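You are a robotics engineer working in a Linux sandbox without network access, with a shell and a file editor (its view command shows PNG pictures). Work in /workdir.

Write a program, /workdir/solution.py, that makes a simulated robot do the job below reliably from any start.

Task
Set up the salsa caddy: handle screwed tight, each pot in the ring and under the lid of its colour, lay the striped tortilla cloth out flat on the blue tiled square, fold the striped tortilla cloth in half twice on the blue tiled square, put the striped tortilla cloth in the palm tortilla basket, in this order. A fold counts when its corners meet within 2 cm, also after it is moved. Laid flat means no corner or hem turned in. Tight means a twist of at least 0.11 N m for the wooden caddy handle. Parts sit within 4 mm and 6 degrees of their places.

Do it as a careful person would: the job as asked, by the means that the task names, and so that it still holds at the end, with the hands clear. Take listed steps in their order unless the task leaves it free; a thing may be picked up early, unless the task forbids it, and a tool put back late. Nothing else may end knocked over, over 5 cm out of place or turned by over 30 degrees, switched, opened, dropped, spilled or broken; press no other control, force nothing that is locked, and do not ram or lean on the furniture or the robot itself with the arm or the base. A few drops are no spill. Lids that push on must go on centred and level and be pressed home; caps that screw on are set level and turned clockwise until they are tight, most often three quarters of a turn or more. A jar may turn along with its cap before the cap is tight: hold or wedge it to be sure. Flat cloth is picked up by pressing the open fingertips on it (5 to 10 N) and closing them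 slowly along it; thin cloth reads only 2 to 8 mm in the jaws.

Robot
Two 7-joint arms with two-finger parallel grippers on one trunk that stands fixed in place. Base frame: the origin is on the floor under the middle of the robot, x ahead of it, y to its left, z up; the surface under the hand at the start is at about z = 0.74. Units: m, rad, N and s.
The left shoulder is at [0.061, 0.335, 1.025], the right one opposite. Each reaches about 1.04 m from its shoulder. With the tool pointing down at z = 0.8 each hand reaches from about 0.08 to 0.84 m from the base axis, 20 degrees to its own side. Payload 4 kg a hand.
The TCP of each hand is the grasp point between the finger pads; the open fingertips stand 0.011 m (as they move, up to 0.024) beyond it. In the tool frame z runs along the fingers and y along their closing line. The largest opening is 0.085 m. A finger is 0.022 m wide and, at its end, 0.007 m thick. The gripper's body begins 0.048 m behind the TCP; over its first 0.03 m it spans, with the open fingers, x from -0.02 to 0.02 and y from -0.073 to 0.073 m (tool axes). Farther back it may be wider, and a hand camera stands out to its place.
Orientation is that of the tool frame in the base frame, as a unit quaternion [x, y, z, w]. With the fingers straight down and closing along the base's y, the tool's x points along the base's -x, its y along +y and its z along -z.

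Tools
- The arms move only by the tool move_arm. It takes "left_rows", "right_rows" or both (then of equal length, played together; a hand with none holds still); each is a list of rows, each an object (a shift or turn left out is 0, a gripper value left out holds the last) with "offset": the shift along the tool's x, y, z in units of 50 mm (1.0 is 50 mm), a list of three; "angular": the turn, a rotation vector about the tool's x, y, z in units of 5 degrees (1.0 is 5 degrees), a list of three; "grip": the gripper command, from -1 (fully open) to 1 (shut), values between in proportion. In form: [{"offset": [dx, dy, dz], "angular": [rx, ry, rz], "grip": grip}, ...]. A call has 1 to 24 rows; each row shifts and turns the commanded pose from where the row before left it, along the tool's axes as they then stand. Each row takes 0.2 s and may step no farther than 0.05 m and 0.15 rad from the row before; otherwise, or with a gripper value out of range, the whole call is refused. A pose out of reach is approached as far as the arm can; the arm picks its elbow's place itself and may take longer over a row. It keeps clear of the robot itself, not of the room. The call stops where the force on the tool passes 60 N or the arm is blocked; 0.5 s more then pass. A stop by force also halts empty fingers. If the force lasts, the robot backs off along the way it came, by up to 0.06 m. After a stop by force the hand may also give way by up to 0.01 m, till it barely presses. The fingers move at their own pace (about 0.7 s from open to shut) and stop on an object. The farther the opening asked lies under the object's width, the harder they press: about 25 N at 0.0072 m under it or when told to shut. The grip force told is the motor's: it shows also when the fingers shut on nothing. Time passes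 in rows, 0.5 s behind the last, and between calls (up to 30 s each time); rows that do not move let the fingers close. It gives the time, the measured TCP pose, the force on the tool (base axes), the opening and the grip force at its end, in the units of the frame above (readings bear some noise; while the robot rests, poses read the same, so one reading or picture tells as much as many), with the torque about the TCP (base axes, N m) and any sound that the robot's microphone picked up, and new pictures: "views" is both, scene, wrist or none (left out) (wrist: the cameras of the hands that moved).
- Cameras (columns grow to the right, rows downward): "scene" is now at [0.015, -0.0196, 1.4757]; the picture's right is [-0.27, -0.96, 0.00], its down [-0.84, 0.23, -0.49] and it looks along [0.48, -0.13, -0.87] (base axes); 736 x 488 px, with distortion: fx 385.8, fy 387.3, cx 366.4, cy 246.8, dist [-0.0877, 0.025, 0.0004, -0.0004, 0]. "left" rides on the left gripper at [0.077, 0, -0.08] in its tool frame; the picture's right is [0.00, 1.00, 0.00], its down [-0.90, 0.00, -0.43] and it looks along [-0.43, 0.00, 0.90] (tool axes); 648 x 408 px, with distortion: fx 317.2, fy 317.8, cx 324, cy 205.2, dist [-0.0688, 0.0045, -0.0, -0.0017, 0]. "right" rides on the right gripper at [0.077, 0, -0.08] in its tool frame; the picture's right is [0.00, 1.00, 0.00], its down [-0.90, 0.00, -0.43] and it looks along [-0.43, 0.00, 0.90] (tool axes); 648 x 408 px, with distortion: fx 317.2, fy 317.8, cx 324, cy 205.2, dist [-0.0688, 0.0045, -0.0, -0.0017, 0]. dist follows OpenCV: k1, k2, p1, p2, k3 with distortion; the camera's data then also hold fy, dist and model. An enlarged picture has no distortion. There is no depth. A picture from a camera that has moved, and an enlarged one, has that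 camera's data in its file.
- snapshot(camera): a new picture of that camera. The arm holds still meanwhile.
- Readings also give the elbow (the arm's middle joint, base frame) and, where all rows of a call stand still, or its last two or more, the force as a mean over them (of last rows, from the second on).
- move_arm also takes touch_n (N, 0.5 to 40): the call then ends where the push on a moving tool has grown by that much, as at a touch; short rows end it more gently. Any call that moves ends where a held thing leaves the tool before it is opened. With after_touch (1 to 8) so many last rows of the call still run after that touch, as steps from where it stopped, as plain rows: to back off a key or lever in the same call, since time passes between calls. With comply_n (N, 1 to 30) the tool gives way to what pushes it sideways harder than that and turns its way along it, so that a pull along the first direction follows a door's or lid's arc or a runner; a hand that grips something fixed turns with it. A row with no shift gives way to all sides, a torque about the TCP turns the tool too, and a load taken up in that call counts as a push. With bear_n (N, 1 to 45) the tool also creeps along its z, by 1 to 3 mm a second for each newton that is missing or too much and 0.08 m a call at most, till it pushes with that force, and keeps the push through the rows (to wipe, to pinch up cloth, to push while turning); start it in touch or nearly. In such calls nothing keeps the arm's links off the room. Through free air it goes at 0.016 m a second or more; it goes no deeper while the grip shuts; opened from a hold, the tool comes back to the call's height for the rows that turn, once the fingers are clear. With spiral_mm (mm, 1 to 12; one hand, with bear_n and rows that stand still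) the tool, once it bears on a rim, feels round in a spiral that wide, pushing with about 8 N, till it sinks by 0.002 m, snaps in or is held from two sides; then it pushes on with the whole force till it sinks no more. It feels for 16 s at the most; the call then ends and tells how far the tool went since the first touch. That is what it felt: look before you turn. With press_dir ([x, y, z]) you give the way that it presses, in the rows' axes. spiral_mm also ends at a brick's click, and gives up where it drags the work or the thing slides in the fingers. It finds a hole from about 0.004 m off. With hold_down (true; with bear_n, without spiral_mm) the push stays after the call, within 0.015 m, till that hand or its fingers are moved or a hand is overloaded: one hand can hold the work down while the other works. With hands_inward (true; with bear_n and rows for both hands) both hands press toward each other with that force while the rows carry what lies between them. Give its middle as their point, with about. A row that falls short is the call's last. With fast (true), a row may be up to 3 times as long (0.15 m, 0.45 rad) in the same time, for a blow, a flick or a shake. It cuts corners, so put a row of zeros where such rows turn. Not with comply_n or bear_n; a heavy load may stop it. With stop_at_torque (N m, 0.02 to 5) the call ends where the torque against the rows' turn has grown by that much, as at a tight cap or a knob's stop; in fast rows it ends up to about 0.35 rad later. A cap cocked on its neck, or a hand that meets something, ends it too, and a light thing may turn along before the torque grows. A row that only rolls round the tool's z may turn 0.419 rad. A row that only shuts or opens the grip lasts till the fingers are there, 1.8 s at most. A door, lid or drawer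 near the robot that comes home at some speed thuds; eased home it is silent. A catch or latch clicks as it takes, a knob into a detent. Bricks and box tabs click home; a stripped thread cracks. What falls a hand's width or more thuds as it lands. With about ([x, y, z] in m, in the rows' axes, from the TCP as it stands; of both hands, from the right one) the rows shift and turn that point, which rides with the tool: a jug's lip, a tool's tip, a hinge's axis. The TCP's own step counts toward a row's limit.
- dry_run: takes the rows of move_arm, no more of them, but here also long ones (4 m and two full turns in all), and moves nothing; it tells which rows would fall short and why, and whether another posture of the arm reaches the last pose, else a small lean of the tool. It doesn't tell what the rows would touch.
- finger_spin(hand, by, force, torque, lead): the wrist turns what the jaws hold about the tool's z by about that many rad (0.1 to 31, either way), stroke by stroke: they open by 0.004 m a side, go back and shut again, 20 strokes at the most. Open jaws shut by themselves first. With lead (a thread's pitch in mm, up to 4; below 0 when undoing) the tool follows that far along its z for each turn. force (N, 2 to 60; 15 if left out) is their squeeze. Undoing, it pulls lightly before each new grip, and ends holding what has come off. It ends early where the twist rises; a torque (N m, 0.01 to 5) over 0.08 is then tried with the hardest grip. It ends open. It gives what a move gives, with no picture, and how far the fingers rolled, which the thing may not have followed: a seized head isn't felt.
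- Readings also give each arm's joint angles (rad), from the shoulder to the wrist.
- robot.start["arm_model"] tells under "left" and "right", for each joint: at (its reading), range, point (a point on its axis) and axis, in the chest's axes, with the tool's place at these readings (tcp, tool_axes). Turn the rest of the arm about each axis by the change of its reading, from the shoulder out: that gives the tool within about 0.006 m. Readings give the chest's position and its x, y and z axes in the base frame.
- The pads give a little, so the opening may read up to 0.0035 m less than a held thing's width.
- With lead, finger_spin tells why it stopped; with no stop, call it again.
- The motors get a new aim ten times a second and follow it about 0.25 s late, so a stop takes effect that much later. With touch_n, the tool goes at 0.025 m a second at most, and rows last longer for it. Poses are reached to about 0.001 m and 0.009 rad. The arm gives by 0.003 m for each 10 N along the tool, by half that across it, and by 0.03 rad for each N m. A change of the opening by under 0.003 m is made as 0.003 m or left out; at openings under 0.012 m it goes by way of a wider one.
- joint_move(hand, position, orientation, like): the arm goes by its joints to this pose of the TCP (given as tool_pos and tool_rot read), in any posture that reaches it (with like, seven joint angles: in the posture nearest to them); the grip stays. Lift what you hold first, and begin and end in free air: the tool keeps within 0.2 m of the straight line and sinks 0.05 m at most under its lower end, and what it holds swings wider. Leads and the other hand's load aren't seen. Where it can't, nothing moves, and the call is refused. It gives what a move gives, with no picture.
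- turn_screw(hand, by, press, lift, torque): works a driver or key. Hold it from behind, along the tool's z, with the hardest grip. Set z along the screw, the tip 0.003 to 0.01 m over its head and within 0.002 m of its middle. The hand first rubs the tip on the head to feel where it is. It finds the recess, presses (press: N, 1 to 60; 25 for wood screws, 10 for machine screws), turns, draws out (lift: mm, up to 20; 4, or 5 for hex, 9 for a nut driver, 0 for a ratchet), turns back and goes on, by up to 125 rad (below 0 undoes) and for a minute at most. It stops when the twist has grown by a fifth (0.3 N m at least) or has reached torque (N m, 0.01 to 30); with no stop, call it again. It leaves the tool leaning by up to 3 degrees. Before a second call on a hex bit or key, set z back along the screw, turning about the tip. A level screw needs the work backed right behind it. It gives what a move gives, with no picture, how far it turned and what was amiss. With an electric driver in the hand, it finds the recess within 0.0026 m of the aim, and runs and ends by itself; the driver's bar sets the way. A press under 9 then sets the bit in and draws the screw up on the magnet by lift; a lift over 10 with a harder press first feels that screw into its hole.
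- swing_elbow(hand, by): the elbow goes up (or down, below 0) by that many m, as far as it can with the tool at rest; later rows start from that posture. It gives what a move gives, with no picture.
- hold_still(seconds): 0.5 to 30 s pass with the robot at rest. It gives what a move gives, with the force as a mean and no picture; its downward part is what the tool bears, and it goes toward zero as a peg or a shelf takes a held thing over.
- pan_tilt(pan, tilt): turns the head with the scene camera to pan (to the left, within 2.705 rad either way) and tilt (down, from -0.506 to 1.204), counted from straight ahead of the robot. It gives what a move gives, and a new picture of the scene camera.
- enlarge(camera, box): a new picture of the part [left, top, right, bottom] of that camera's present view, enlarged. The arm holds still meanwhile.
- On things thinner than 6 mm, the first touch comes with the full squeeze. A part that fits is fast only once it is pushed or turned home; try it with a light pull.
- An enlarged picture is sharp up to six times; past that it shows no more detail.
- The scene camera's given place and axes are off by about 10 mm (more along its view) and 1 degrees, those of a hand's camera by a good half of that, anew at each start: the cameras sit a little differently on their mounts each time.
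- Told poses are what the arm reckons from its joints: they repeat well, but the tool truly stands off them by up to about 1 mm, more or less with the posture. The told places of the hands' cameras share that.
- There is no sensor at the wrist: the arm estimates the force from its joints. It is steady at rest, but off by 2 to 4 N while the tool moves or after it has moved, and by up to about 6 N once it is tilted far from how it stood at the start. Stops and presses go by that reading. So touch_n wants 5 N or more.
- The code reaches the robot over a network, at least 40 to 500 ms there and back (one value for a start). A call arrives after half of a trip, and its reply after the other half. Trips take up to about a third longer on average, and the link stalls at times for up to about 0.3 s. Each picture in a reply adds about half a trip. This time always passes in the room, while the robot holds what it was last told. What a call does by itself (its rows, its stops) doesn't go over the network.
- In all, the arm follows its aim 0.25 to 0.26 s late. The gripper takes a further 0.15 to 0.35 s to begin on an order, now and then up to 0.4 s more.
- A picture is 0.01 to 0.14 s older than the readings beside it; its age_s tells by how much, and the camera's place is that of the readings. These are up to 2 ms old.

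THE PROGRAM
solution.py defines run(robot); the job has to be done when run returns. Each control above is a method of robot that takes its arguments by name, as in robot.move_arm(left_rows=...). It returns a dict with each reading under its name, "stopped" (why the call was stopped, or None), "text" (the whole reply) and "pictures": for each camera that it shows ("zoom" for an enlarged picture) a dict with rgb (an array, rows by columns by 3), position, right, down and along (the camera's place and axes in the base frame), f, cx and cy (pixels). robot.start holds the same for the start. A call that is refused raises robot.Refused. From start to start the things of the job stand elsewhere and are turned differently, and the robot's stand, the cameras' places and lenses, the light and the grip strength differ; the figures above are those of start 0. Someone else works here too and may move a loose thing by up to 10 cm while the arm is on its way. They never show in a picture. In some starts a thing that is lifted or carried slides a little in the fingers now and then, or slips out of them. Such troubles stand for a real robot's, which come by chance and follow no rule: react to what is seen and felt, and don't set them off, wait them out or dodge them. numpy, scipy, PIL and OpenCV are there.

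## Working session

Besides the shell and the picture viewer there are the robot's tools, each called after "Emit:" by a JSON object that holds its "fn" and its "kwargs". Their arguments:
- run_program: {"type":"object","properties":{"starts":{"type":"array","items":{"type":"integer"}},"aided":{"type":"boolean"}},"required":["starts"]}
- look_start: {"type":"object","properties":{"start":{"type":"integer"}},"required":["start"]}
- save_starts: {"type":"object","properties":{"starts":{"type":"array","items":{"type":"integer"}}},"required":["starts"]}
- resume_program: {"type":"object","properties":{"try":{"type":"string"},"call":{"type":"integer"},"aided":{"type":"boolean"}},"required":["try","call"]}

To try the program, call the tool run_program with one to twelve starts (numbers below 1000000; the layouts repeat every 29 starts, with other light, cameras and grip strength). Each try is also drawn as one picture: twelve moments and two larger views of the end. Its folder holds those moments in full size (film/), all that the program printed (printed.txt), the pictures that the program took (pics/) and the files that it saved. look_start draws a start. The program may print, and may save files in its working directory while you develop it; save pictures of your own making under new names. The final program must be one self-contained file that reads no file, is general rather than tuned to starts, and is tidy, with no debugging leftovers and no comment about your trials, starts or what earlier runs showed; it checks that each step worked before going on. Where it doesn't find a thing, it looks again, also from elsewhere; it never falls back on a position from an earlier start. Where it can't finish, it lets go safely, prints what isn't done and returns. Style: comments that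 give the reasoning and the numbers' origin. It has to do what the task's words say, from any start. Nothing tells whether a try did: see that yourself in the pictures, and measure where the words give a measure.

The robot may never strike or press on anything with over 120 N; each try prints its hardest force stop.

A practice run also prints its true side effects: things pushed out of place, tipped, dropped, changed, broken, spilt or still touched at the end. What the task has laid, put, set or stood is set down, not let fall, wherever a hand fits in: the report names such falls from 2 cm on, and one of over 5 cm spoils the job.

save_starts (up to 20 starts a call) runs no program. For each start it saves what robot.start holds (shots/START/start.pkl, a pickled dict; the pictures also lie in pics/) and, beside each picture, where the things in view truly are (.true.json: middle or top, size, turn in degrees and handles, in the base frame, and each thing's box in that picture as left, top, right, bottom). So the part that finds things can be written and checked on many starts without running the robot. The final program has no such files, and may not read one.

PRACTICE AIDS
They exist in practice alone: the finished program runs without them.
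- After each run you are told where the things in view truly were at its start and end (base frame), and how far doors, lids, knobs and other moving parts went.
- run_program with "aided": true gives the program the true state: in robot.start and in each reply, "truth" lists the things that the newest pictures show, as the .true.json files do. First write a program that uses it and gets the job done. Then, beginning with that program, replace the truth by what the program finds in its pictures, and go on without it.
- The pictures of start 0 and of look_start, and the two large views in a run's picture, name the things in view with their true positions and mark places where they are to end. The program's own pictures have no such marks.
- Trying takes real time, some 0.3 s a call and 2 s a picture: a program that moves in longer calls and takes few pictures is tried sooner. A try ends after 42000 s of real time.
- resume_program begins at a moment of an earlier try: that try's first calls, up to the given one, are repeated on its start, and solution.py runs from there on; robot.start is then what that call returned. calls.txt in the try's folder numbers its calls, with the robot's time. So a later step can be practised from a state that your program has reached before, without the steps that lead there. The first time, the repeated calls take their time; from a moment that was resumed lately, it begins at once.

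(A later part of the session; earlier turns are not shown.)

View /workdir/view/a.png

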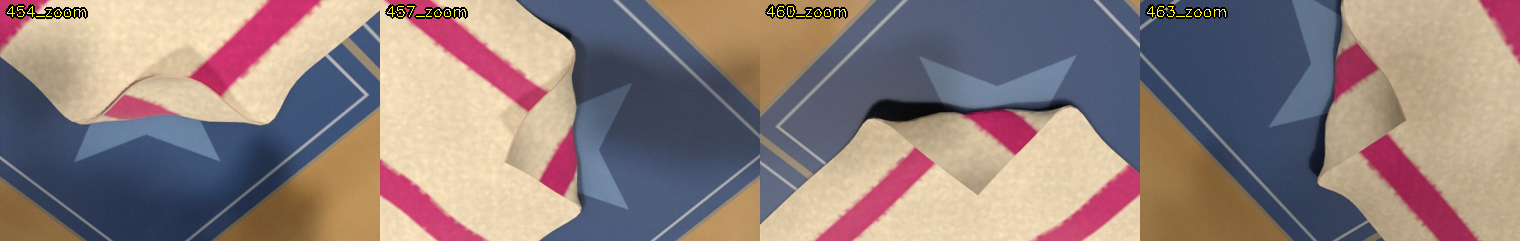

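```bash
cd /workdir/dev && wc -l src/*.py && cat src/55_grip.py src/60_cloth.py
```

```text
  150 src/00_head.py
  148 src/10_camera.py
  194 src/20_motion.py
  235 src/30_parts.py
  305 src/40_caddy.py
  205 src/50_sheet.py
  151 src/55_grip.py
  314 src/60_cloth.py
   53 src/90_main.py
 1755 total
# ---------------------------------------------------------------- holding the cloth

PINCH = 0.04                # opening from which flat cloth buckles up surely, in a ridge 2 cm high
HELD = 0.0009               # shut jaws read 0, or 0.0015 and more with cloth in them
# A hand as balls (x, y, z, radius) in its tool frame, measured in pictures: fingers and their
# links, the camera and its bracket, the box opposite to that, the body and the wrist.
HAND_SHAPE = np.array([(0, 0.02, 0.008, 0.014), (0, -0.02, 0.008, 0.014), (0, 0.035, -0.025, 0.018),
                       (0, -0.035, -0.025, 0.018), (0, 0.045, -0.06, 0.025), (0, -0.045, -0.06, 0.025),
                       (0.08, 0, -0.088, 0.024), (0.06, 0, -0.125, 0.025), (-0.042, 0, -0.085, 0.026),
                       (0, 0, -0.1, 0.045), (0, 0, -0.16, 0.05), (0, 0, -0.23, 0.06), (0, 0, -0.31, 0.07)])


def hand_balls(pose):
    return np.column_stack([pose[0] + HAND_SHAPE[:, :3] @ pose[1].T, HAND_SHAPE[:, 3]])


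def tips_at(hand, xy, height, yaw, lean=(0, 0, 0)):
    """The pose that has the fingertips at this place; on the table, level with each other if it can be."""
    arguments = hand, above(xy, height), pointing_down(yaw, lean), (0, 0, fingertips(PINCH / 2))
    pose = within_reach(*arguments, level_jaws=height < 0.03)
    return pose if pose[1][2, 2] < -np.cos(0.62) else within_reach(*arguments)


def room(hand, pose, blocks):
    """The hand's gap to the blocks. A lean that lifts a fingertip off the table counts as no room."""
    gap = min(block.clearance(hand_balls(pose)) for block in blocks)
    return min(gap, 0.2 - abs(pose[1][2, 1])) if pose[0][2] < TABLE + 0.04 else gap


def press(rig, hands, force=7):
    """Bear on the table with the fingertips; the push takes a second or two to build up."""
    for _ in range(5):
        rig.move(Leg(dict.fromkeys(hands), rows=4), bear_n=force)
        if min(rig.force(hand)[2] for hand in hands) > force - 2:
            return


def level_with(rig, poses):
    """The poses, at the height at which the hands now bear on the table."""
    return {hand: (np.append(pos[:2], rig.pos(hand)[2]), rot) for hand, (pos, rot) in poses.items()}


def pinch(rig, goals, force=7):
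    """Press on the cloth and close slowly along it, while the hands slide to their goals.
    Returns whether every hand has got some of it."""
    hands = list(goals)
    press(rig, hands, force)
    goals = level_with(rig, goals)
    for _ in range(3):
        width = max(rig.opening(hand) for hand in hands)
        try:
            rig.move(Leg(goals, opening=(width, 0), rows=width / 0.0041 + 0.1), Leg(dict.fromkeys(hands), rows=2),
                     bear_n=force)
            break
        except Slipped:     # a heap that gives way between the fingers is reported so too
            pass
    note("pinch", [rig.opening(hand) for hand in hands], [rig.state[hand + "_finger_force"] for hand in hands])
    return min(rig.opening(hand) for hand in hands) > HELD


def check_hold(rig, hands):
    if min(rig.opening(hand) for hand in hands) < HELD:
        raise Slipped("the cloth slipped out of the fingers")


def station(left, right, height=0.004):
    """Where two hands stand together: x and y of their middle, the direction that has the left hand
    on its left, their distance, and the height of their fingertips."""
    return np.array([*(left + right) / 2, wrap(heading(left - right) - np.pi / 2), dist(left, right), height])


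def altered(place, span=None, height=None):
    return np.array([*place[:3], place[3] if span is None else span, place[4] if height is None else height])


def stations(frame, span, path):
    """The stations of a path that is given as (x in the frame, height)."""
    return [np.array([*frame.world((x, 0)), frame.yaw, span, height]) for x, height in path]


class Pair:
    """Both hands moving as one, their jaws closing across the line between them. Each has its
    camera on the outside or (flipped) on the inside, as suits the stations on its `route` best."""

    def __init__(self, rig, blocks, route):
        self.rig, self.blocks, self.place = rig, blocks, route[0]
        options = []
        for self.flips in itertools.product((0, np.pi), repeat=2):
            gaps, poses = zip(*map(self.stand, route))
            turns = np.unwrap([[wrist_turn(hand, pos, yaw_and_lean(rot)[0]) for hand, (pos, rot) in both.items()]
                               for both in poses], axis=0)
            options.append((min(*gaps, 0.05 * (3.15 - np.abs(turns).max())) - 1e-4 * sum(self.flips), self.flips))
        self.margin, self.flips = max(options)

    def stand(self, place):
        """The least gap and the hands' poses at a station. The hands lean about their closing
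        lines, no more than keeps them 0.015 m off each other and off what stands about."""
        frame, leans = Frame(place[:2], place[2]), np.arange(-0.35, 0.36, 0.05)
        yaws = place[2] + np.add(self.flips, (-np.pi / 2, np.pi / 2))
        poses = [[tips_at(hand, frame.world((0, SIDE[hand] * place[3] / 2)), place[4], yaw, lean * pointing_down(yaw)[:, 1])
                  for lean in leans] for hand, yaw in zip(HANDS, yaws)]
        left, right = (np.array([hand_balls(pose) for pose in side]) for side in poses)
        left, right = left[:, None, :, None], right[None, :, None, :]
        between = (np.linalg.norm(left[..., :3] - right[..., :3], axis=-1) - left[..., 3] - right[..., 3]).min(axis=(2, 3))
        free = np.minimum.outer(*([room(hand, pose, self.blocks) for pose in side] for hand, side in zip(HANDS, poses)))
        gaps, slant = np.minimum(np.minimum(between, free), 0.015), np.add.outer(leans ** 2, leans ** 2)
        best = np.unravel_index(np.argmax(gaps - 0.04 * slant), gaps.shape)
        return gaps[best] - 0.01 * slant[best], {hand: side[number] for hand, side, number in zip(HANDS, poses, best)}

    def glide(self, route, speed=0.13, opening=None, **options):
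        legs = []
        for place in route:
            steps = np.linspace(self.place, place, 2 + int(abs(place[2] - self.place[2]) / 0.24))[1:]
            legs += [Leg(self.stand(step)[1], speed if self.place[4] > 0.055 else speed / 2, opening) for step in steps]
            self.place = place
        return self.rig.move(*legs, **options)

    def come_down(self, opening=PINCH):
        """The hands turn while they are well apart, and above the caddy's handle (0.142 m)."""
        note("pair", self.place, self.flips, self.margin)
        if self.margin < 0:
            raise Trouble("there is no room for the hands at the cloth")
        self.glide([altered(self.place, max(self.place[3], 0.26), 0.19), altered(self.place, height=0.16),
                    altered(self.place, height=0.026), self.place], 0.2, opening)

    def lift(self, height, then):
        self.glide([altered(self.place, height=height), then])
        self.rig.move(Leg(dict.fromkeys(HANDS), rows=3))        # lets the cloth stop swinging
        note("lifted", [self.rig.opening(hand) for hand in HANDS])
        check_hold(self.rig, HANDS)

    def pinch(self, place, force=7):
        self.place = place
        return pinch(self.rig, self.stand(place)[1], force)

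    def slide(self, place, force=6, **jaws):
        """Move with the fingertips pressed on: they grip the cloth better than the table does."""
        press(self.rig, HANDS, force)
        self.place = place
        self.rig.move(Leg(level_with(self.rig, self.stand(place)[1]), 0.04, **jaws), bear_n=force)

    def leave(self):
        """The jaws open on the way up: a crease can wedge in a narrow gap and be carried off."""
        for place, opening in ((altered(self.place, height=0.025), None), (altered(self.place, height=0.16), PINCH),
                               (altered(self.place, max(self.place[3], 0.26), 0.2), None)):
            try:
                self.glide([place], 0.2, opening)
            except Slipped:     # open fingers that come off the cloth can be reported so too
                self.glide([place], 0.2, opening)


# ---------------------------------------------------------------- the cloth's steps

# Ways of laying hanging cloth down, as (x from where its middle is to lie, height of the fingertips).
# They begin at a shallow slope, so that the lower hem is dragged into trailing, and go on at
# 45 degrees, at which the cloth neither slides nor piles up.
LAY_WHOLE = [(-0.18, 0.258), (-0.09, 0.218), (0.058, 0.055), (0.088, 0.025), (0.076, 0.004)]
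LAY_HALF = [(-0.17, 0.175), (-0.16, 0.14), (-0.03, 0.1), (0.05, 0.017), (0.06, 0.008)]
# Into the basket the packet is drawn over the near rim, which keeps all four layers trailing.
LAY_IN_BASKET = [(-0.115, 0.2), (-0.115, 0.145), (-0.025, 0.095), (0.057, 0.022), (0.066, 0.013)]
SHAPES = [(CLOTH, CLOTH), (CLOTH, CLOTH / 2), (CLOTH / 2, CLOTH / 2)]       # after 0, 1 and 2 folds


class ClothJob:
    """Spreads the cloth on the square, folds it twice and puts it in the basket."""

    def __init__(self, rig, square, caddy_centre):
        self.rig, self.square = rig, square
        self.caddy = [Block(Frame(caddy_centre), 2 * radius, radius, height)        # base with pots, knobs, handle
                      for radius, height in ((BASE_RADIUS, 0.065), (0.073, 0.085), (0.015, 0.143))]
        # The cloth has 0.027 m to spare on each side of the square; use them to keep off the caddy.
        crowding = square.local(caddy_centre)[1] + BASE_RADIUS + 0.04 + CLOTH / 2
        self.spot = Frame(square.world((0, np.clip(crowding, 0, 0.016))), square.yaw)
        self.basket = None

    @property
    def blocks(self):
        """What the hands must keep off: also all that stands 0.055 m or more behind the square."""
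        return self.caddy + [self.basket, Block(Frame(self.square.world((0.53, 0)), self.square.yaw), 0.6, 0, 0.27)]

    # ---- looking

    def stand_back(self, back=0.0):
        rig = self.rig
        if min(rig.pos(hand)[2] for hand in HANDS) < TABLE + 0.19:
            rig.move(Leg({hand: within_reach(hand, *rig.raised(hand, 0.2)) for hand in HANDS}))
        rig.move(Leg({hand: reaching(hand, above((0.46 - back, 0.6 * self.square.centre[1] + (0.38 + back) * SIDE[hand]), 0.31), np.pi)
                      for hand in HANDS}))
        for hand in HANDS:
            rig.unwind(hand)

    def views_of(self, xy):
        """Views of a place left of the square: the head's, then the left hand's from two sides."""
        yield self.rig.zoom(xy, 0.3)
        for shift in (0.0, 0.08):
            yield self.rig.look_from("left", xy + (shift, -shift), 0.45)

    def look_at_basket(self):
        near = self.square.world((-0.06, 0.32))
        for view in self.views_of(near):
            self.basket = find_basket(view, near)
            if self.basket:
                return
        raise Trouble("the basket was not seen")

    def look(self):
        """The cloth on and about the square, or None if it is not there."""
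        self.stand_back()
        view = self.rig.zoom(self.square.world((0.02, 0.02)), 0.29)
        keep_look(view)
        try:
            return Sheet(view, Chart(self.square, (-0.21, 0.25), (-0.25, 0.3), 0.0015), self.caddy)
        except Trouble:
            return None

    def lies_with(self, sheet, folds):
        """Whether the cloth lies on the square in the shape that so many true folds give it. Layers
        that miss each other by the 2 cm allowed make a side 1 cm longer."""
        return (sheet is not None and np.abs(sheet.sides - 2 * SHAPES[folds]).max() < 0.01
                and sheet.blunt.max() < 0.01 + 0.002 * folds and sheet.open > 0.96 / 2 ** folds
                and np.abs(self.square.local(sheet.edge)).max() < SQUARE / 2)

    def lies_in_basket(self):
        self.stand_back()
        view = self.rig.look_from("left", self.basket.frame.centre, 0.33)
        keep_look(view)
        try:
            sheet = Sheet(view, Chart(self.basket.frame, (-0.14, 0.14), (-0.14, 0.14), 0.0015), (), 0.01, fabric_on_weave)
        except Trouble:
            return False
        note_sheet(self, sheet)
        return np.abs(sheet.sides - CLOTH / 2).max() < 0.02 and self.basket.outside(sheet.edge).max() < 0.005

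    # ---- spreading

    def trail(self, xy, yaw, opening=PINCH):
        """Hang the cloth up by one place and drag it down across the square, which draws a corner out behind."""
        rig, hand = self.rig, "left"
        rig.move(Leg({hand: tips_at(hand, xy, 0.17, yaw)}, opening=opening), Leg({hand: tips_at(hand, xy, 0.014, yaw)}, 0.12))
        if not pinch(rig, {hand: tips_at(hand, xy, 0, yaw)}):
            raise Trouble("the pinch got no cloth")
        rig.go(hand, tips_at(hand, xy + 0.1 * (self.spot.centre - xy), 0.32, yaw), 0.18)
        self.drag_down(hand)

    def drag_down(self, hand):
        start, end = self.spot.world([(-0.15, -0.07), (0.12, 0.1)])
        yaw = np.pi - 0.6 * SIDE[hand]
        self.rig.move(Leg({hand: tips_at(hand, self.spot.world((0.03, 0.08)), 0.41, yaw)}, 0.18),
                      Leg({hand: tips_at(hand, start, 0.39, yaw)}, 0.12))
        check_hold(self.rig, [hand])
        self.rig.move(*(Leg({hand: tips_at(hand, start + share * (end - start), 0.39 - 0.38 * share, yaw)}, 0.15)
                        for share in (0.25, 0.5, 0.75, 1)))
        self.rig.move(Leg({hand: None}, opening=PINCH, rows=4), Leg({hand: tips_at(hand, end, 0.2, yaw)}, 0.15))

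    def trail_by_any(self, grips, opening=PINCH):
        """Trail the cloth by the first of these (place, yaw) at which the left hand has room."""
        for xy, yaw in grips:
            for turn in sorted((yaw, yaw + np.pi), key=lambda angle: abs(wrist_turn("left", xy, angle))):
                if room("left", tips_at("left", xy, 0, turn), self.blocks) > 0.012 and abs(wrist_turn("left", xy, turn)) < 2.7:
                    return self.trail(xy, turn, opening)
        raise Trouble("there is no room for a hand at the cloth")

    def fetch(self):
        """Bring the cloth to the square from wherever it lies."""
        chart = Chart(self.square, (-0.22, 0.45), (-0.3, 0.6), 0.002)
        for view in self.views_of(self.square.world((0.12, 0.33))):
            stripes = find_stripes(view, chart, 0.03)
            if stripes is not None:
                break
        else:
            raise Trouble("the cloth was not seen")
        # Seen from straight above, the heap's unknown height no longer shifts it.
        closer = find_stripes(self.rig.look_from("left", stripes.mean(axis=0), 0.33), chart, 0.03)
        stripes = stripes if closer is None else closer
        middle = stripes.mean(axis=0) + 0.015 * unit(self.square.centre - stripes.mean(axis=0))
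        self.trail_by_any(((xy, np.pi) for xy in [middle] + sorted(stripes[::10], key=lambda xy: dist(xy, middle))), 0.05)

    def plan_spread(self, places, inward):
        """The pair that takes the cloth by two places, and the direction (+1: away from the robot)
        in which it is then laid: the held hem goes first, so that its tuck opens outward."""
        plans = []
        for left, right in (places, places[::-1]):
            start = station(left, right)
            way = -np.sign(toward(start[2]) @ inward)
            if abs(start[2]) < 1.9:
                route = stations(self.spot, start[3], [(-0.19 * way, 0.3), (0.12 * way, 0.004)])
                plans.append((Pair(self.rig, self.blocks, [start] + route), way))
        return max(plans, key=lambda plan: plan[0].margin + 0.002 * plan[1])

    def spread(self, pair, way):
        """Hang the cloth up by two places, draw it taut between them and lay it down on the square."""
        rig, span = self.rig, pair.place[3]
        pair.come_down()
        if not pair.pinch(pair.place):
            pair.slide(pair.place, opening=(0.004, PINCH), rows=6)
            pair.leave()
            raise Trouble("a pinch got no cloth")
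        hang = np.hypot(CLOTH, CLOTH - span)        # down to the farthest corner
        pair.lift(0.16, stations(self.spot, span, [(-0.04 * way, hang + 0.02)])[0])
        if span < CLOTH - 0.045:
            taut = pair.glide([altered(pair.place, CLOTH - 0.033)], 0.025, touch_n=5)
            span = dist(*(rig.pos(hand) + fingertips(0) * rig.rot(hand)[:, 2] for hand in HANDS)) - 0.01 * taut
            note("stretched", taut, span, [rig.opening(hand) for hand in HANDS])
            check_hold(rig, HANDS)
            pair.glide([altered(pair.place, span)])
        pair.glide(stations(self.spot, span, [(way * x, z) for x, z in [(-0.19, hang - 0.008)] + LAY_WHOLE]))
        check_hold(rig, HANDS)
        # The last step back has brushed the hem outward. Opening on the table, and moving on and
        # apart meanwhile, draws the pinched ridge out flat.
        pair.slide(stations(self.spot, span + 0.008, [(0.12 * way, 0.004)])[0], 8, opening=(0.004, PINCH), rows=8)
        pair.leave()

    def plan_stretch(self, sheet, side):
        """The pair that presses on the outermost 8 mm at both ends of a hem, and the station at
        which it has that hem taut, and drawn out toward its place on the square."""
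        first, second = sheet.corners[side], sheet.corners[(side + 1) % 4]
        hem = Frame(first, heading(second - first))
        local = hem.local(sheet.edge)
        reach = local[np.abs(local[:, 1]) < 0.016, 0]
        low, high = reach.min(), reach.max()
        places = hem.world([(low - 0.003, 0.012), (high + 0.003, 0.012)])
        shares = 0.003 + np.maximum([low, dist(first, second) - high], 0)       # the blunter end goes farther
        apart = np.clip(CLOTH + 0.006 - (high - low), 0.012, 0.045) * shares / shares.sum() * [-1, 1]
        short = CLOTH / 2 - 0.012 - (places - self.spot.centre) @ toward(self.spot.yaw + (side + 1) * np.pi / 2)
        goals = places + np.outer(apart, hem.axes[0]) - np.outer(np.maximum(short, 0.002), hem.axes[1])
        routes = [[station(*places[::order]), station(*goals[::order])] for order in (1, -1)]
        return max(((Pair(self.rig, self.blocks, route), route[1]) for route in routes if abs(route[0][2]) < 1.9),
                   key=lambda plan: plan[0].margin)

    def stretch(self, sheet, done):
        """Stretch the shortest hem that is not yet `done`. That pulls out pleats, and the kinks that
        pinches leave near corners, which no hanging undoes. Returns whether there was one to stretch."""
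        lack = CLOTH - np.linalg.norm(sheet.ends - np.roll(sheet.ends, -1, axis=0), axis=1)
        beyond = [np.max((self.spot.centre - sheet.ends) @ toward(self.spot.yaw + (side + 1) * np.pi / 2)) - CLOTH / 2
                  for side in range(4)]
        need = np.maximum(lack, np.subtract(beyond, 0.006))
        for side in np.argsort(-need):
            if need[side] > 0.009 and side not in done:        # a taut hem measures 0.005 short
                done.add(side)
                pair, end = self.plan_stretch(sheet, side)
                note("act", "S%d:%d%s" % (side, need[side] * 1000, "" if pair.margin > 0.002 else "x"))
                if pair.margin > 0.002:
                    pair.come_down(0.005)
                    pair.slide(end, 9)
                    pair.leave()
                    return True
        return False

    def open_further(self, sheet, chance):
        """Spread the cloth by its best handhold, or trail it if it has none. `chance` blurs the
        marks, so that a choice which leads nowhere is not made for ever."""
        luck = np.random.default_rng(len(sheet.edge))
        holds = [(mark + chance * luck.normal(), places, inward) for mark, places, inward in sheet.handholds() if mark > 0.3]
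        least = 0.42 + 2 * chance * luck.random()
        for mark, places, inward in sorted(holds, key=lambda hold: -hold[0])[:5]:
            if mark > least and dist(*places) > 0.075:
                pair, way = self.plan_spread(places, inward)
                note("hold", mark, self.square.local(places).tolist(), way, pair.margin)
                if pair.margin > 0.004:
                    return self.spread(pair, way)
        tips = sorted(sheet.tips, key=lambda tip: -tip.true - 4 * dist(tip.point, sheet.centre) + 2 * chance * luck.normal())
        note("trail")
        return self.trail_by_any([(tip.point + 0.03 * tip.inward, heading(tip.inward) + np.pi / 2) for tip in tips]
                                 + [(sheet.centre, np.pi)])

    def flatten(self):
        best, idle, stretched = 0, 0, set()
        for _ in range(ROUNDS):
            sheet = self.look()
            self.look_at_basket()
            note_sheet(self, sheet)
            try:
                if sheet is None or np.abs(self.square.local(sheet.centre)).max() > SQUARE / 2:
                    self.fetch()
                elif sheet.open > 0.85 and sheet.blunt.max() < 0.025 and self.stretch(sheet, stretched):
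                    continue
                elif self.lies_with(sheet, 0):
                    return sheet
                else:
                    best, idle = (sheet.open, 0) if sheet.open > best + 0.03 or idle > 4 else (best, idle + 1)
                    stretched.clear()
                    self.open_further(sheet, 0.03 + (0.1 * idle if sheet.open < 0.75 else 0.03 * idle))
            except Trouble as trouble:
                print(f"flatten: {trouble}")
                self.recover()
        raise Trouble("the cloth did not come to lie flat")

    def recover(self):
        """After a slip or a stop: lay down what a hand still holds, and free both hands."""
        rig = self.rig
        holding = [hand for hand in HANDS if HELD < rig.opening(hand) < 0.011 and rig.pos(hand)[2] > TABLE + 0.07][:1]
        free = [hand for hand in HANDS if hand not in holding]
        rig.move(Leg(dict.fromkeys(free), opening=PINCH, rows=4))
        rig.move(Leg({hand: within_reach(hand, *rig.raised(hand, 0.3 if holding else 0.2)) for hand in HANDS}))
        apart = np.append(rig.pos("left")[:2] - rig.pos("right")[:2], 0)
        shift = unit(apart) * max(0.0, 0.28 - np.linalg.norm(apart)) / len(free)
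        rig.move(Leg({hand: within_reach(hand, *rig.shifted(hand, SIDE[hand] * shift)) for hand in free}))
        for hand in free:
            rig.home(hand)
        for hand in holding:
            self.drag_down(hand)

    # ---- folding

    def carry_doubled(self, start, frame, path, shift=(0, 0)):
        """Pinch the cloth at a station, let it hang from there, and lay it down about the frame's middle."""
        route = stations(frame, start[3], path)
        pair = Pair(self.rig, self.blocks, [start, route[0], altered(route[-1], height=0.05)])
        pair.come_down()
        caught = pair.pinch(start + [*shift, 0, 0, 0], 8)
        peek(self.rig)
        if caught:
            pair.lift(route[0][4], route[0])
            peek(self.rig)
            pair.glide(route[1:], 0.1)
            check_hold(self.rig, HANDS)
            self.rig.move(Leg(dict.fromkeys(HANDS), opening=0.022, rows=4))
        else:
            pair.slide(pair.place, opening=(0.004, PINCH), rows=6)
        pair.leave()

    def fold_first(self, sheet):
        """A pinch holds the cloth doubled, so a hem that is carried over comes down turned in.
        Instead the cloth is pinched on the line of the fold: its halves then hang side by side,
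        and are laid down together."""
        far, near = sheet.corners[[0, 3]].mean(axis=0), sheet.corners[[1, 2]].mean(axis=0)
        inset = 0.02 * unit(near - far)
        self.carry_doubled(station(far + inset, near - inset), Frame(self.spot.centre, self.spot.yaw - np.pi / 2), LAY_HALF)

    def fold_second(self, sheet):
        """The left side is the open one, where both layers must be well in the pinch."""
        left, right = sheet.corners[[0, 1]].mean(axis=0), sheet.corners[[2, 3]].mean(axis=0)
        across = unit(right - left)
        self.carry_doubled(station(left + 0.026 * across, right - 0.016 * across), self.spot, LAY_HALF)

    def put_away(self, sheet):
        """Take the packet by its last fold. The inner fingers stay in place while the outer ones
        push the fold up against them, so that the layers don't slide on each other."""
        self.look_at_basket()
        left, _, _, right = sheet.corners
        across = unit(left - right)
        start = station(left - 0.022 * across, right + 0.018 * across)
        start[:2] -= 0.003 * toward(start[2])
        self.carry_doubled(start, self.basket.frame, LAY_IN_BASKET, -0.017 * toward(start[2]))

    def do(self):
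        """The three steps. A missed pinch leaves the cloth as it was, and is tried again."""
        try:
            sheet = self.flatten()
            for folds, step in enumerate((self.fold_first, self.fold_second, self.put_away)):
                if not self.lies_with(sheet, folds):
                    raise Trouble(f"the corners do not meet after fold {folds}")
                for _ in range(3):
                    step(sheet)
                    sheet = self.look()
                    note_sheet(self, sheet)
                    if not self.lies_with(sheet, folds):
                        break
            if not self.lies_in_basket():
                raise Trouble("the cloth is not seen folded in the basket")
        except Trouble:
            self.recover()
            raise
```

```bash
cd /workdir/dev && cat src/00_head.py src/20_motion.py src/90_main.py; cat build.py dbg.py full.py
```

```text
"""Set up the salsa caddy, then spread, fold and put away the tortilla cloth."""
import contextlib
import functools
import itertools

import cv2
import numpy as np
from scipy import ndimage
from scipy.optimize import least_squares
from scipy.spatial.transform import Rotation

cv2.setNumThreads(1)

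TABLE = 0.74                # height of the work top, from the task
UP = np.array([0.0, 0.0, 1.0])
HANDS = ("left", "right")
SIDE = {"left": 1, "right": -1}


class Trouble(Exception):
    """A step did not work; the message says what was seen or felt."""


class Slipped(Trouble):
    """What a hand held has left it."""


class FellShort(Trouble):
    """An arm did not get all the way to a pose."""


# ---------------------------------------------------------------- geometry

def unit(v):
    v = np.asarray(v, float)
    return v / np.maximum(np.linalg.norm(v, axis=-1, keepdims=True), 1e-12)


def dist(a, b):
    """Distance in the plane of the table."""
    return float(np.hypot(a[0] - b[0], a[1] - b[1]))


def heading(v):
    return float(np.arctan2(v[1], v[0]))


def toward(angle):
    return np.array([np.cos(angle), np.sin(angle)])


def wrap(angle, period=2 * np.pi):
    return (angle + period / 2) % period - period / 2


def above(xy, height):
    """The point that stands `height` over the table at xy."""
    xy = np.asarray(xy, float)[..., :2]
    return np.concatenate([xy, np.full(xy.shape[:-1] + (1,), TABLE + height)], axis=-1)


def turned(rotvec):
    return Rotation.from_rotvec(rotvec).as_matrix()


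def rotvec_of(matrix):
    return Rotation.from_matrix(matrix).as_rotvec()


def swing(a, b):
    """Rotation vector of the shortest turn that takes direction a to b."""
    axis = np.cross(a, b)
    return unit(axis) * np.arctan2(np.linalg.norm(axis), np.dot(a, b))


class Frame:
    """A place and a turn on the table."""

    def __init__(self, centre, yaw=0.0):
        self.centre, self.yaw = np.array(centre[:2], float), float(yaw)
        self.axes = np.array([toward(yaw), toward(yaw + np.pi / 2)])

    def world(self, local):
        return self.centre + np.asarray(local, float) @ self.axes

    def local(self, point):
        return (np.asarray(point, float)[..., :2] - self.centre) @ self.axes.T


class Chart:
    """A map of a part of the table: rows run along the frame's x, columns along its y."""

    def __init__(self, frame, x_range, y_range, cell):
        self.frame, self.cell = frame, cell
        self.origin = np.array([x_range[0], y_range[0]])
        grid = np.meshgrid(np.arange(*x_range, cell), np.arange(*y_range, cell), indexing="ij")
        self.xy = frame.world(np.stack(grid, axis=-1)).astype(np.float32)

    def point(self, row_col):
        return self.frame.world(self.origin + np.asarray(row_col, float) * self.cell)

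    def index(self, point):
        return (self.frame.local(point) - self.origin) / self.cell

    def read(self, layer, points):
        """Values of a layer of this chart at points of the table; 0 outside it."""
        where = np.moveaxis(self.index(points), -1, 0)
        return ndimage.map_coordinates(layer.astype(np.float32, copy=False), where, order=1)


def disc(radius):
    return cv2.getStructuringElement(cv2.MORPH_ELLIPSE, (2 * radius + 1, 2 * radius + 1))


def opened(mask, radius):
    return cv2.morphologyEx(mask.astype(np.uint8), cv2.MORPH_OPEN, disc(radius)) > 0


def closed(mask, radius):
    return cv2.morphologyEx(mask.astype(np.uint8), cv2.MORPH_CLOSE, disc(radius)) > 0


def grown(mask, radius):
    return cv2.dilate(mask.astype(np.uint8), disc(radius)) > 0


def main_blob(mask, weight=None):
    """The connected part of a mask that holds the most weight (the most cells, if none)."""
    labels, count = ndimage.label(mask)
    if count == 0:
        return mask
    sums = ndimage.sum(mask if weight is None else weight, labels, np.arange(1, count + 1))
    return labels == 1 + np.argmax(sums)


def outline(mask):
    """(row, column) points round the largest blob of a mask."""
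    contours, _ = cv2.findContours(mask.astype(np.uint8), cv2.RETR_EXTERNAL, cv2.CHAIN_APPROX_NONE)
    return max(contours, key=cv2.contourArea)[:, 0, ::-1]


def bounding_box(points, near_yaw=0.0):
    """Smallest rectangle round points: its frame (within 45 degrees of near_yaw) and its sides."""
    _, _, angle = cv2.minAreaRect(np.asarray(points * 1000, np.float32))
    frame = Frame((0, 0), near_yaw + wrap(np.radians(angle) - near_yaw, np.pi / 2))
    local = frame.local(points)
    low, high = local.min(axis=0), local.max(axis=0)
    return Frame(frame.world((low + high) / 2), frame.yaw), high - low


# ---------------------------------------------------------------- arms

OPEN = 0.085                # largest opening of a gripper
ROW_TIME = 0.2
CAMERA_AT = np.array([0.077, 0.0, -0.08])       # a hand's camera, in its tool frame
SHOULDER = {hand: np.array([0.06, 0.33 * SIDE[hand], 1.025]) for hand in HANDS}
WRIST_BACK = 0.31           # from the TCP back to the wrist's bend (arm_model)
WRIST_RANGE = (0.26, 0.725)     # from the shoulder: the elbow's ends give 0.243 and 0.735


def pointing_down(yaw, lean=(0, 0, 0)):
    """Tool orientation with the fingers down and closing across the direction `yaw`. The camera
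    stands on the side opposite to `yaw` and looks that way. `lean` is a further rotation vector."""
    return turned(lean) @ turned(yaw * UP) @ np.diag([-1.0, 1.0, -1.0])


def fingertips(opening):
    """How far the fingertips stand beyond the TCP: they swing on 57 mm links, from 0.024 m shut
    to 0.011 m open."""
    return 0.024 - 0.057 + np.sqrt(0.057 ** 2 - ((opening - 0.012) / 2) ** 2)


def yaw_and_lean(rot):
    lean = swing(-UP, rot[:, 2])
    return heading(-(turned(-lean) @ rot)[:, 0]), lean


def wrist_turn(hand, pos, yaw):
    """About how far from the middle of its range (+-3.05) the last joint stands at this yaw."""
    return wrap(yaw - np.pi - heading(np.asarray(pos)[:2] - SHOULDER[hand][:2]))


def within_reach(hand, place, rot, carried=(0, 0, 0), level_jaws=False):
    """The pose that has the tool's point `carried` at `place`, leaning from `rot` only as far as
    the arm's reach demands. With level_jaws it leans about the closing line, so that both
    fingertips stay at one height."""
    axis = rot[:, 1] if level_jaws else unit(np.cross(place - SHOULDER[hand], UP))
    angles = np.arange(-90, 91) * 0.01
    rots = turned(angles[:, None] * axis) @ rot
    reach = np.linalg.norm(place - rots @ np.add(carried, (0, 0, WRIST_BACK)) - SHOULDER[hand], axis=1)
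    best = rots[np.argmin(1000 * np.abs(reach - np.clip(reach, *WRIST_RANGE)) + np.abs(angles))]
    return place - best @ carried, best


def reaching(hand, pos, yaw, lean=(0, 0, 0)):
    return within_reach(hand, pos, pointing_down(yaw, lean))


def looking(hand, eye, yaw=np.pi, lean=(0, 0, 0)):
    """The pose that puts the hand's camera at `eye`. Tipped by 0.25 rad, the part of its picture
    that the fingers leave free is centred on what lies straight below; `lean` turns it from there."""
    return within_reach(hand, eye, pointing_down(yaw, lean) @ turned([0, 0.25, 0]), CAMERA_AT)


class Leg:
    """One straight stretch of a move. poses: {hand: (position, orientation) or None to stay};
    opening: of those hands' jaws, set at once, or (from, to) to go there evenly."""

    def __init__(self, poses, speed=0.22, opening=None, rows=1):
        self.poses, self.speed, self.opening, self.rows = poses, speed, opening, rows


class Rig:
    """The robot's controls, in terms of poses in the base frame."""

    def __init__(self, robot):
        self.robot, self.state = robot, robot.start
        self.mounts = {camera: np.zeros(6) for camera in ("scene",) + HANDS}
        self.head = robot.start["pictures"].get("scene")

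    def call(self, control, **arguments):
        try:
            reply = getattr(self.robot, control)(**arguments)
        except self.robot.Refused as refusal:
            raise Trouble(f"{control} was refused: {refusal}") from None
        if "left_tool_pos" in reply:
            self.state = reply
        return reply

    def pos(self, hand):
        return np.array(self.state[f"{hand}_tool_pos"])

    def rot(self, hand):
        return Rotation.from_quat(self.state[f"{hand}_tool_rot"]).as_matrix()

    def opening(self, hand):
        return self.state[f"{hand}_opening"]

    def force(self, hand):
        return np.array(self.state.get(f"{hand}_mean force", self.state[f"{hand}_ft_force"]))

    def shifted(self, hand, shift):
        return self.pos(hand) + shift, self.rot(hand)

    def raised(self, hand, height):
        """The present pose, moved up to `height` over the table if it is lower."""
        return self.shifted(hand, UP * max(0.0, TABLE + height - self.pos(hand)[2]))

    def rows(self, legs):
        """The rows of move_arm for these legs. Position, yaw and lean change evenly, and the yaw
        goes the way round that stays within the last joint's range."""
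        hands = [hand for hand in HANDS if any(hand in leg.poses for leg in legs)]
        rows, now = {hand: [] for hand in hands}, {}
        for hand in hands:
            pos, (yaw, lean) = self.pos(hand), yaw_and_lean(self.rot(hand))
            by_joint = np.pi + heading(pos - SHOULDER[hand]) - SIDE[hand] * self.state[f"{hand}_joint angles"][6]
            now[hand] = np.concatenate([pos, [by_joint + wrap(yaw - by_joint)], lean])
        for leg in legs:
            goal, count = dict(now), leg.rows
            for hand, pose in leg.poses.items():
                if pose is None:
                    continue
                yaw, lean = yaw_and_lean(pose[1])
                middle = np.pi + heading(pose[0] - SHOULDER[hand])
                yaw = now[hand][3] + wrap(yaw - now[hand][3])
                if abs(yaw - middle) > np.pi and abs(yaw - now[hand][3]) > 0.3:
                    yaw = middle + wrap(yaw - middle)
                goal[hand] = np.concatenate([pose[0], [yaw], lean])
                change = goal[hand] - now[hand]
                # The wrist keeps to the speed too: a quick lean swings the elbow, and the tool strays.
                way = max(np.linalg.norm(change[:3]), WRIST_BACK * np.linalg.norm(change[4:]))
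                count = max(count, way / (leg.speed * ROW_TIME), np.linalg.norm(change[3:]) / 0.13)     # 0.15 rad is allowed
            count = int(np.ceil(count))
            for hand in hands:
                steps = np.linspace(now[hand], goal[hand], count + 1)
                for number, (a, b) in enumerate(zip(steps, steps[1:]), 1):
                    rot = pointing_down(a[3], a[4:])
                    row = {"offset": (rot.T @ (b[:3] - a[:3]) / 0.05).tolist(),
                           "angular": (rotvec_of(rot.T @ pointing_down(b[3], b[4:])) / np.radians(5)).tolist()}
                    if leg.opening is not None and hand in leg.poses:
                        first, last = np.broadcast_to(leg.opening, 2)
                        width = first + (last - first) * number / count
                        row["grip"] = float(np.clip(1 - 2 * width / OPEN, -1, 1))
                    rows[hand].append(row)
            now = goal
        return rows

    def move(self, *legs, **options):
        """Run the legs. Returns whether a stop that was asked for (touch_n, stop_at_torque)
        ended them; any other stop, or a pose out of reach, raises Trouble."""
        rows = self.rows(legs)
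        for first in range(0, len(next(iter(rows.values()))), 24):
            reply = self.call("move_arm", **{f"{hand}_rows": part[first:first + 24] for hand, part in rows.items()},
                              **options)
            if reply["stopped"] and "asked" in reply["stopped"]:
                return True
            if reply["stopped"]:
                raise (Slipped if "left the tool" in reply["stopped"] else Trouble)(reply["stopped"])
            if "out of reach" in reply["text"]:
                raise FellShort("a pose was out of reach")
        return False

    def go(self, hand, pose=None, speed=0.22, opening=None, rows=1, **options):
        return self.move(Leg({hand: pose}, speed, opening, rows), **options)

    def home(self, hand):
        """High up beside the work, the elbow straight up, the last joint in mid-range."""
        if self.pos(hand)[2] < TABLE + 0.22:
            self.go(hand, reaching(hand, above(self.pos(hand), 0.24), *yaw_and_lean(self.rot(hand))))
        self.call("joint_move", hand=hand, position=[0.46, 0.40 * SIDE[hand], TABLE + 0.31],
                  orientation=Rotation.from_matrix(pointing_down(np.pi)).as_quat().tolist(),
                  like=[-0.17, 0.27, 0.0, 1.55, 0.0, 1.3, 0.17])

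    def unwind(self, hand):
        """Work close to the shoulder winds the first joints up toward their ends; undo that."""
        angles = self.state[f"{hand}_joint angles"]
        if abs(angles[0]) > 1.5 or abs(angles[2]) > 0.7:
            self.home(hand)

    def snap(self, camera):
        return View(self.call("snapshot", camera=camera)["pictures"][camera], camera, self.mounts[camera])

    def look_from(self, hand, xy, height, yaw=np.pi, lean=(0, 0, 0)):
        """The view of a hand's camera from this place, or from as near to it as the arm gets."""
        with contextlib.suppress(FellShort):
            self.go(hand, looking(hand, above(xy, height), yaw, lean), opening=OPEN)
        return self.snap(hand)

    def turn_head(self, xy):
        """Aim the scene camera, which stands 0.74 m over the table, at a point on it."""
        tilt = min(np.arctan2(0.74, np.hypot(*xy[:2])), 1.2)
        self.head = self.call("pan_tilt", pan=heading(xy), tilt=float(tilt))["pictures"]["scene"]
        return View(self.head, "scene", self.mounts["scene"])

    def zoom(self, xy, radius):
        """The scene camera's enlarged view of the table within `radius` of xy."""
        ring = above(xy[:2] + radius * toward(np.arange(8) * np.pi / 4).T, 0.02)
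        pixels = View(self.head, "scene", self.mounts["scene"]).project(ring)
        size = np.array(self.head["rgb"].shape[1::-1])
        low, high = np.clip(pixels.min(axis=0), 0, size - 60), np.clip(pixels.max(axis=0), 60, size)
        box = [int(value) for value in (*low, *high)]
        return View(self.call("enlarge", camera="scene", box=box)["pictures"]["zoom"], "scene", self.mounts["scene"])


# ---------------------------------------------------------------- the job

def find_workplace(rig):
    """Find the tiled square with the head, then use its stars to calibrate all three cameras."""
    for hand in HANDS:
        rig.home(hand)
    for aim in ((0.5, 0.0), (0.5, 0.25), (0.5, -0.25), (0.8, 0.0)):
        square = find_square(rig.turn_head(np.array(aim)))
        if square:
            break
    else:
        raise Trouble("the blue tiled square was not seen")
    rig.turn_head(square.world((0, 0.05)))
    views = [rig.zoom(square.centre, 0.25)]
    for hand in HANDS:
        views += [rig.look_from(hand, square.world((x, y * SIDE[hand])), height, np.pi + turn * SIDE[hand])
                  for x, y, height, turn in ((0, 0.03, 0.4, 1.57), (0, 0.15, 0.36, 0), (0.04, 0, 0.3, 0),
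                                             (0, -0.15, 0.36, 0), (0, 0, 0.4, -1.57))]
        rig.home(hand)
    square, rig.mounts = calibrate(views, square)
    return square


def persist(step, *arguments, tries=4):
    """Run a step, which looks anew each time, until it works."""
    for left in range(tries - 1, -1, -1):
        try:
            return step(*arguments)
        except Trouble as trouble:
            print(f"{step.__name__}: {trouble}")
            if not left:
                raise


def run(robot):
    rig = Rig(robot)
    undone = ["handle", *(f"{colour} {kind}" for kind in ("pot", "lid") for colour in COLOURS), "cloth"]
    try:
        square = persist(find_workplace, rig)
        caddy = Caddy(rig, square)
        persist(caddy.mount_handle)
        undone.remove("handle")
        for colour, kind in itertools.product(persist(caddy.order), ("pot", "lid")):
            persist(caddy.place, kind, colour)
            undone.remove(f"{colour} {kind}")
        rig.home(caddy.hand)
        persist(ClothJob(rig, square, caddy.layout.stud).do)
        undone.remove("cloth")
    except Trouble:
        print("Not done:", ", ".join(undone))
    for hand in HANDS:
        rig.go(hand, opening=OPEN)
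        rig.home(hand)
import glob,sys
def source(extra=()):
    return ''.join(open(f).read() for f in sorted(glob.glob('/workdir/dev/src/*.py'))).rstrip('\n')+'\n'+''.join('\n'+open(f).read() for f in extra)
if __name__=='__main__':
    open('/workdir/dev/sol.py','w').write(source())
    open('/workdir/solution.py','w').write(source(sys.argv[1:]))
    compile(open('/workdir/solution.py').read(),'solution.py','exec')
# ---- debug wrapper (development only)
import time as _time, pickle as _pickle, builtins as _b, traceback as _tb
np.set_printoptions(precision=4,suppress=True,linewidth=200)
TRUTH={}
def log(*a):
    with open('out.txt','a') as f: _b.print(*a,file=f)
_call=Rig.call
_n=[0]; _t0=_time.time()
def _note(r,name,args):
    for x in r.get('truth') or []: TRUTH[x['name']]=x
    with open('log.pkl','ab') as f:
        _pickle.dump((_n[0],name,{k:v for k,v in r.items() if k!='pictures'}),f)
def _dcall(self,control,**k):
    t=_time.time()
    try: r=_call(self,control,**k)
    except Trouble as e:
        log('   REFUSED',control,e); raise
    _n[0]+=1
    _note(r,control,k)
    if 'left_tool_pos' in r and control not in('snapshot','enlarge'):
        hs=[h for h in HANDS if h+'_rows' in k or k.get('hand')==h]
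        extra=[l for l in r['text'].split('\n') if not l.startswith(('left_','right_','chest','head','clock','truth','stopped','left joints allow','right joints allow'))]
        opts={a:b for a,b in k.items() if not a.endswith('_rows') and a not in('position','orientation','like')}
        log(f"  #{_n[0]} {control} t={r['clock']} real={_time.time()-_t0:.0f}",opts or '',*[f"{h[0]}[{len(k.get(h+'_rows',()))}] p={r[h+'_tool_pos']} F={r[h+'_ft_force']} Mz={r[h+'_moment'][2]} o={r[h+'_opening']} g={r[h+'_finger_force']} q7={r[h+'_joint angles'][6]} e={r[h+'_elbow']}" for h in hs],r['stopped'] or '',extra or '')
    else: log(f"  #{_n[0]} {control}",k.get('camera',''))
    return r
Rig.call=_dcall
_init=Rig.__init__
def _dinit(self,robot):
    _init(self,robot); _note(robot.start,'start',{})
Rig.__init__=_dinit
def keep(name,obj): _pickle.dump(obj,open(name+'.pkl','wb'))
NAME={'red pot':'red salsa pot','green pot':'green salsa pot','white pot':'white cream pot','red lid':'red pot lid','green lid':'green pot lid','white lid':'white pot lid','brown handle':'wooden caddy handle'}
HALF={'pot':.021,'lid':.015,'handle':.062}
def perr(p):
    t=TRUTH.get(NAME.get(str(p)))
    s=f"{p} s{p.support:.2f} t{np.degrees(p.tilt):.0f}"
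    return s+(f"/{t['tilt']} e{((p.at(HALF[p.kind])-t['centre'])*1e3).round(1)}" if t else f" {p.foot}")
def note(tag,*a):
    log('NOTE',tag,*[perr(x) if isinstance(x,Part) and tag!='seat' else (round(float(x),4) if isinstance(x,(float,np.floating)) else x) for x in a])
def print(*a): log('PRINT',*a)
_lay=Layout.__init__
def _dlay(self,*a):
    _lay(self,*a); t=TRUTH.get('stone caddy base')
    log('NOTE layout stud',((self.stud-t['centre'])[:2]*1e3).round(1) if t else self.stud,' | '.join(perr(t) if t.kind!='ring' else '%.2f'%t.support for t in self.tops.values()),'H %.2f'%self.handle.support,'loose',*['%s%s%.2f'%(p.colour[0],p.kind[0],p.support) for p in self.loose.values()])
Layout.__init__=_dlay
ROUNDS=13; _k=[0]; PEEK=False
def own(): return np.array(TRUTH['striped tortilla cloth']['own_corners'])
def keep_look(view):
    _k[0]+=1; keep('look%02d'%_k[0],('' if view.camera=='scene' else '*',view.picture,TRUTH.get('striped tortilla cloth')))
def note_sheet(job,s):
    t=TRUTH.get('striped tortilla cloth')
    log('NOTE look',_k[0],'open %.2f sides %s blunt %s'%(s.open,(s.sides*1e3).round(),(s.blunt*1e3).round()) if s else None,*((t['lies_open'],(np.c_[job.square.local(own()),own()[:,2]-TABLE]*1000).round().astype(int).tolist()) if t else ()))
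def peek(rig):
    if PEEK: [rig.snap(h) for h in HANDS]
_run=run; _fw=find_workplace
def find_workplace(rig):
    sq=_fw(rig); keep('cal',(sq.centre,sq.yaw,rig.mounts,TRUTH)); return sq
_cj=ClothJob.__init__
def _dcj(self,*a):
    log('NOTE act CADDY@%d'%self_clock(a[0]))
    for n in ['stone caddy base',*NAME.values()]:
        if n in TRUTH: log('CEND',n,TRUTH[n]['centre'],TRUTH[n]['tilt'],TRUTH[n]['foot_top_z'])
    _cj(self,*a)
def self_clock(rig): return rig.state['clock']
ClothJob.__init__=_dcj
class Enough(Exception): pass
_lk=ClothJob.look; LIMIT=22
def _dlk(self):
    if _k[0]>=LIMIT: raise Enough()
    return _lk(self)
ClothJob.look=_dlk; ROUNDS=30
def run(robot):
    try: _run(robot); log('NOTE DONE')
    except Exception: log(_tb.format_exc())
    if TRUTH: o=own(); log('NOTE act END %.0f'%(1e3*np.linalg.norm(o[:,None]-o,axis=2).max()))
```

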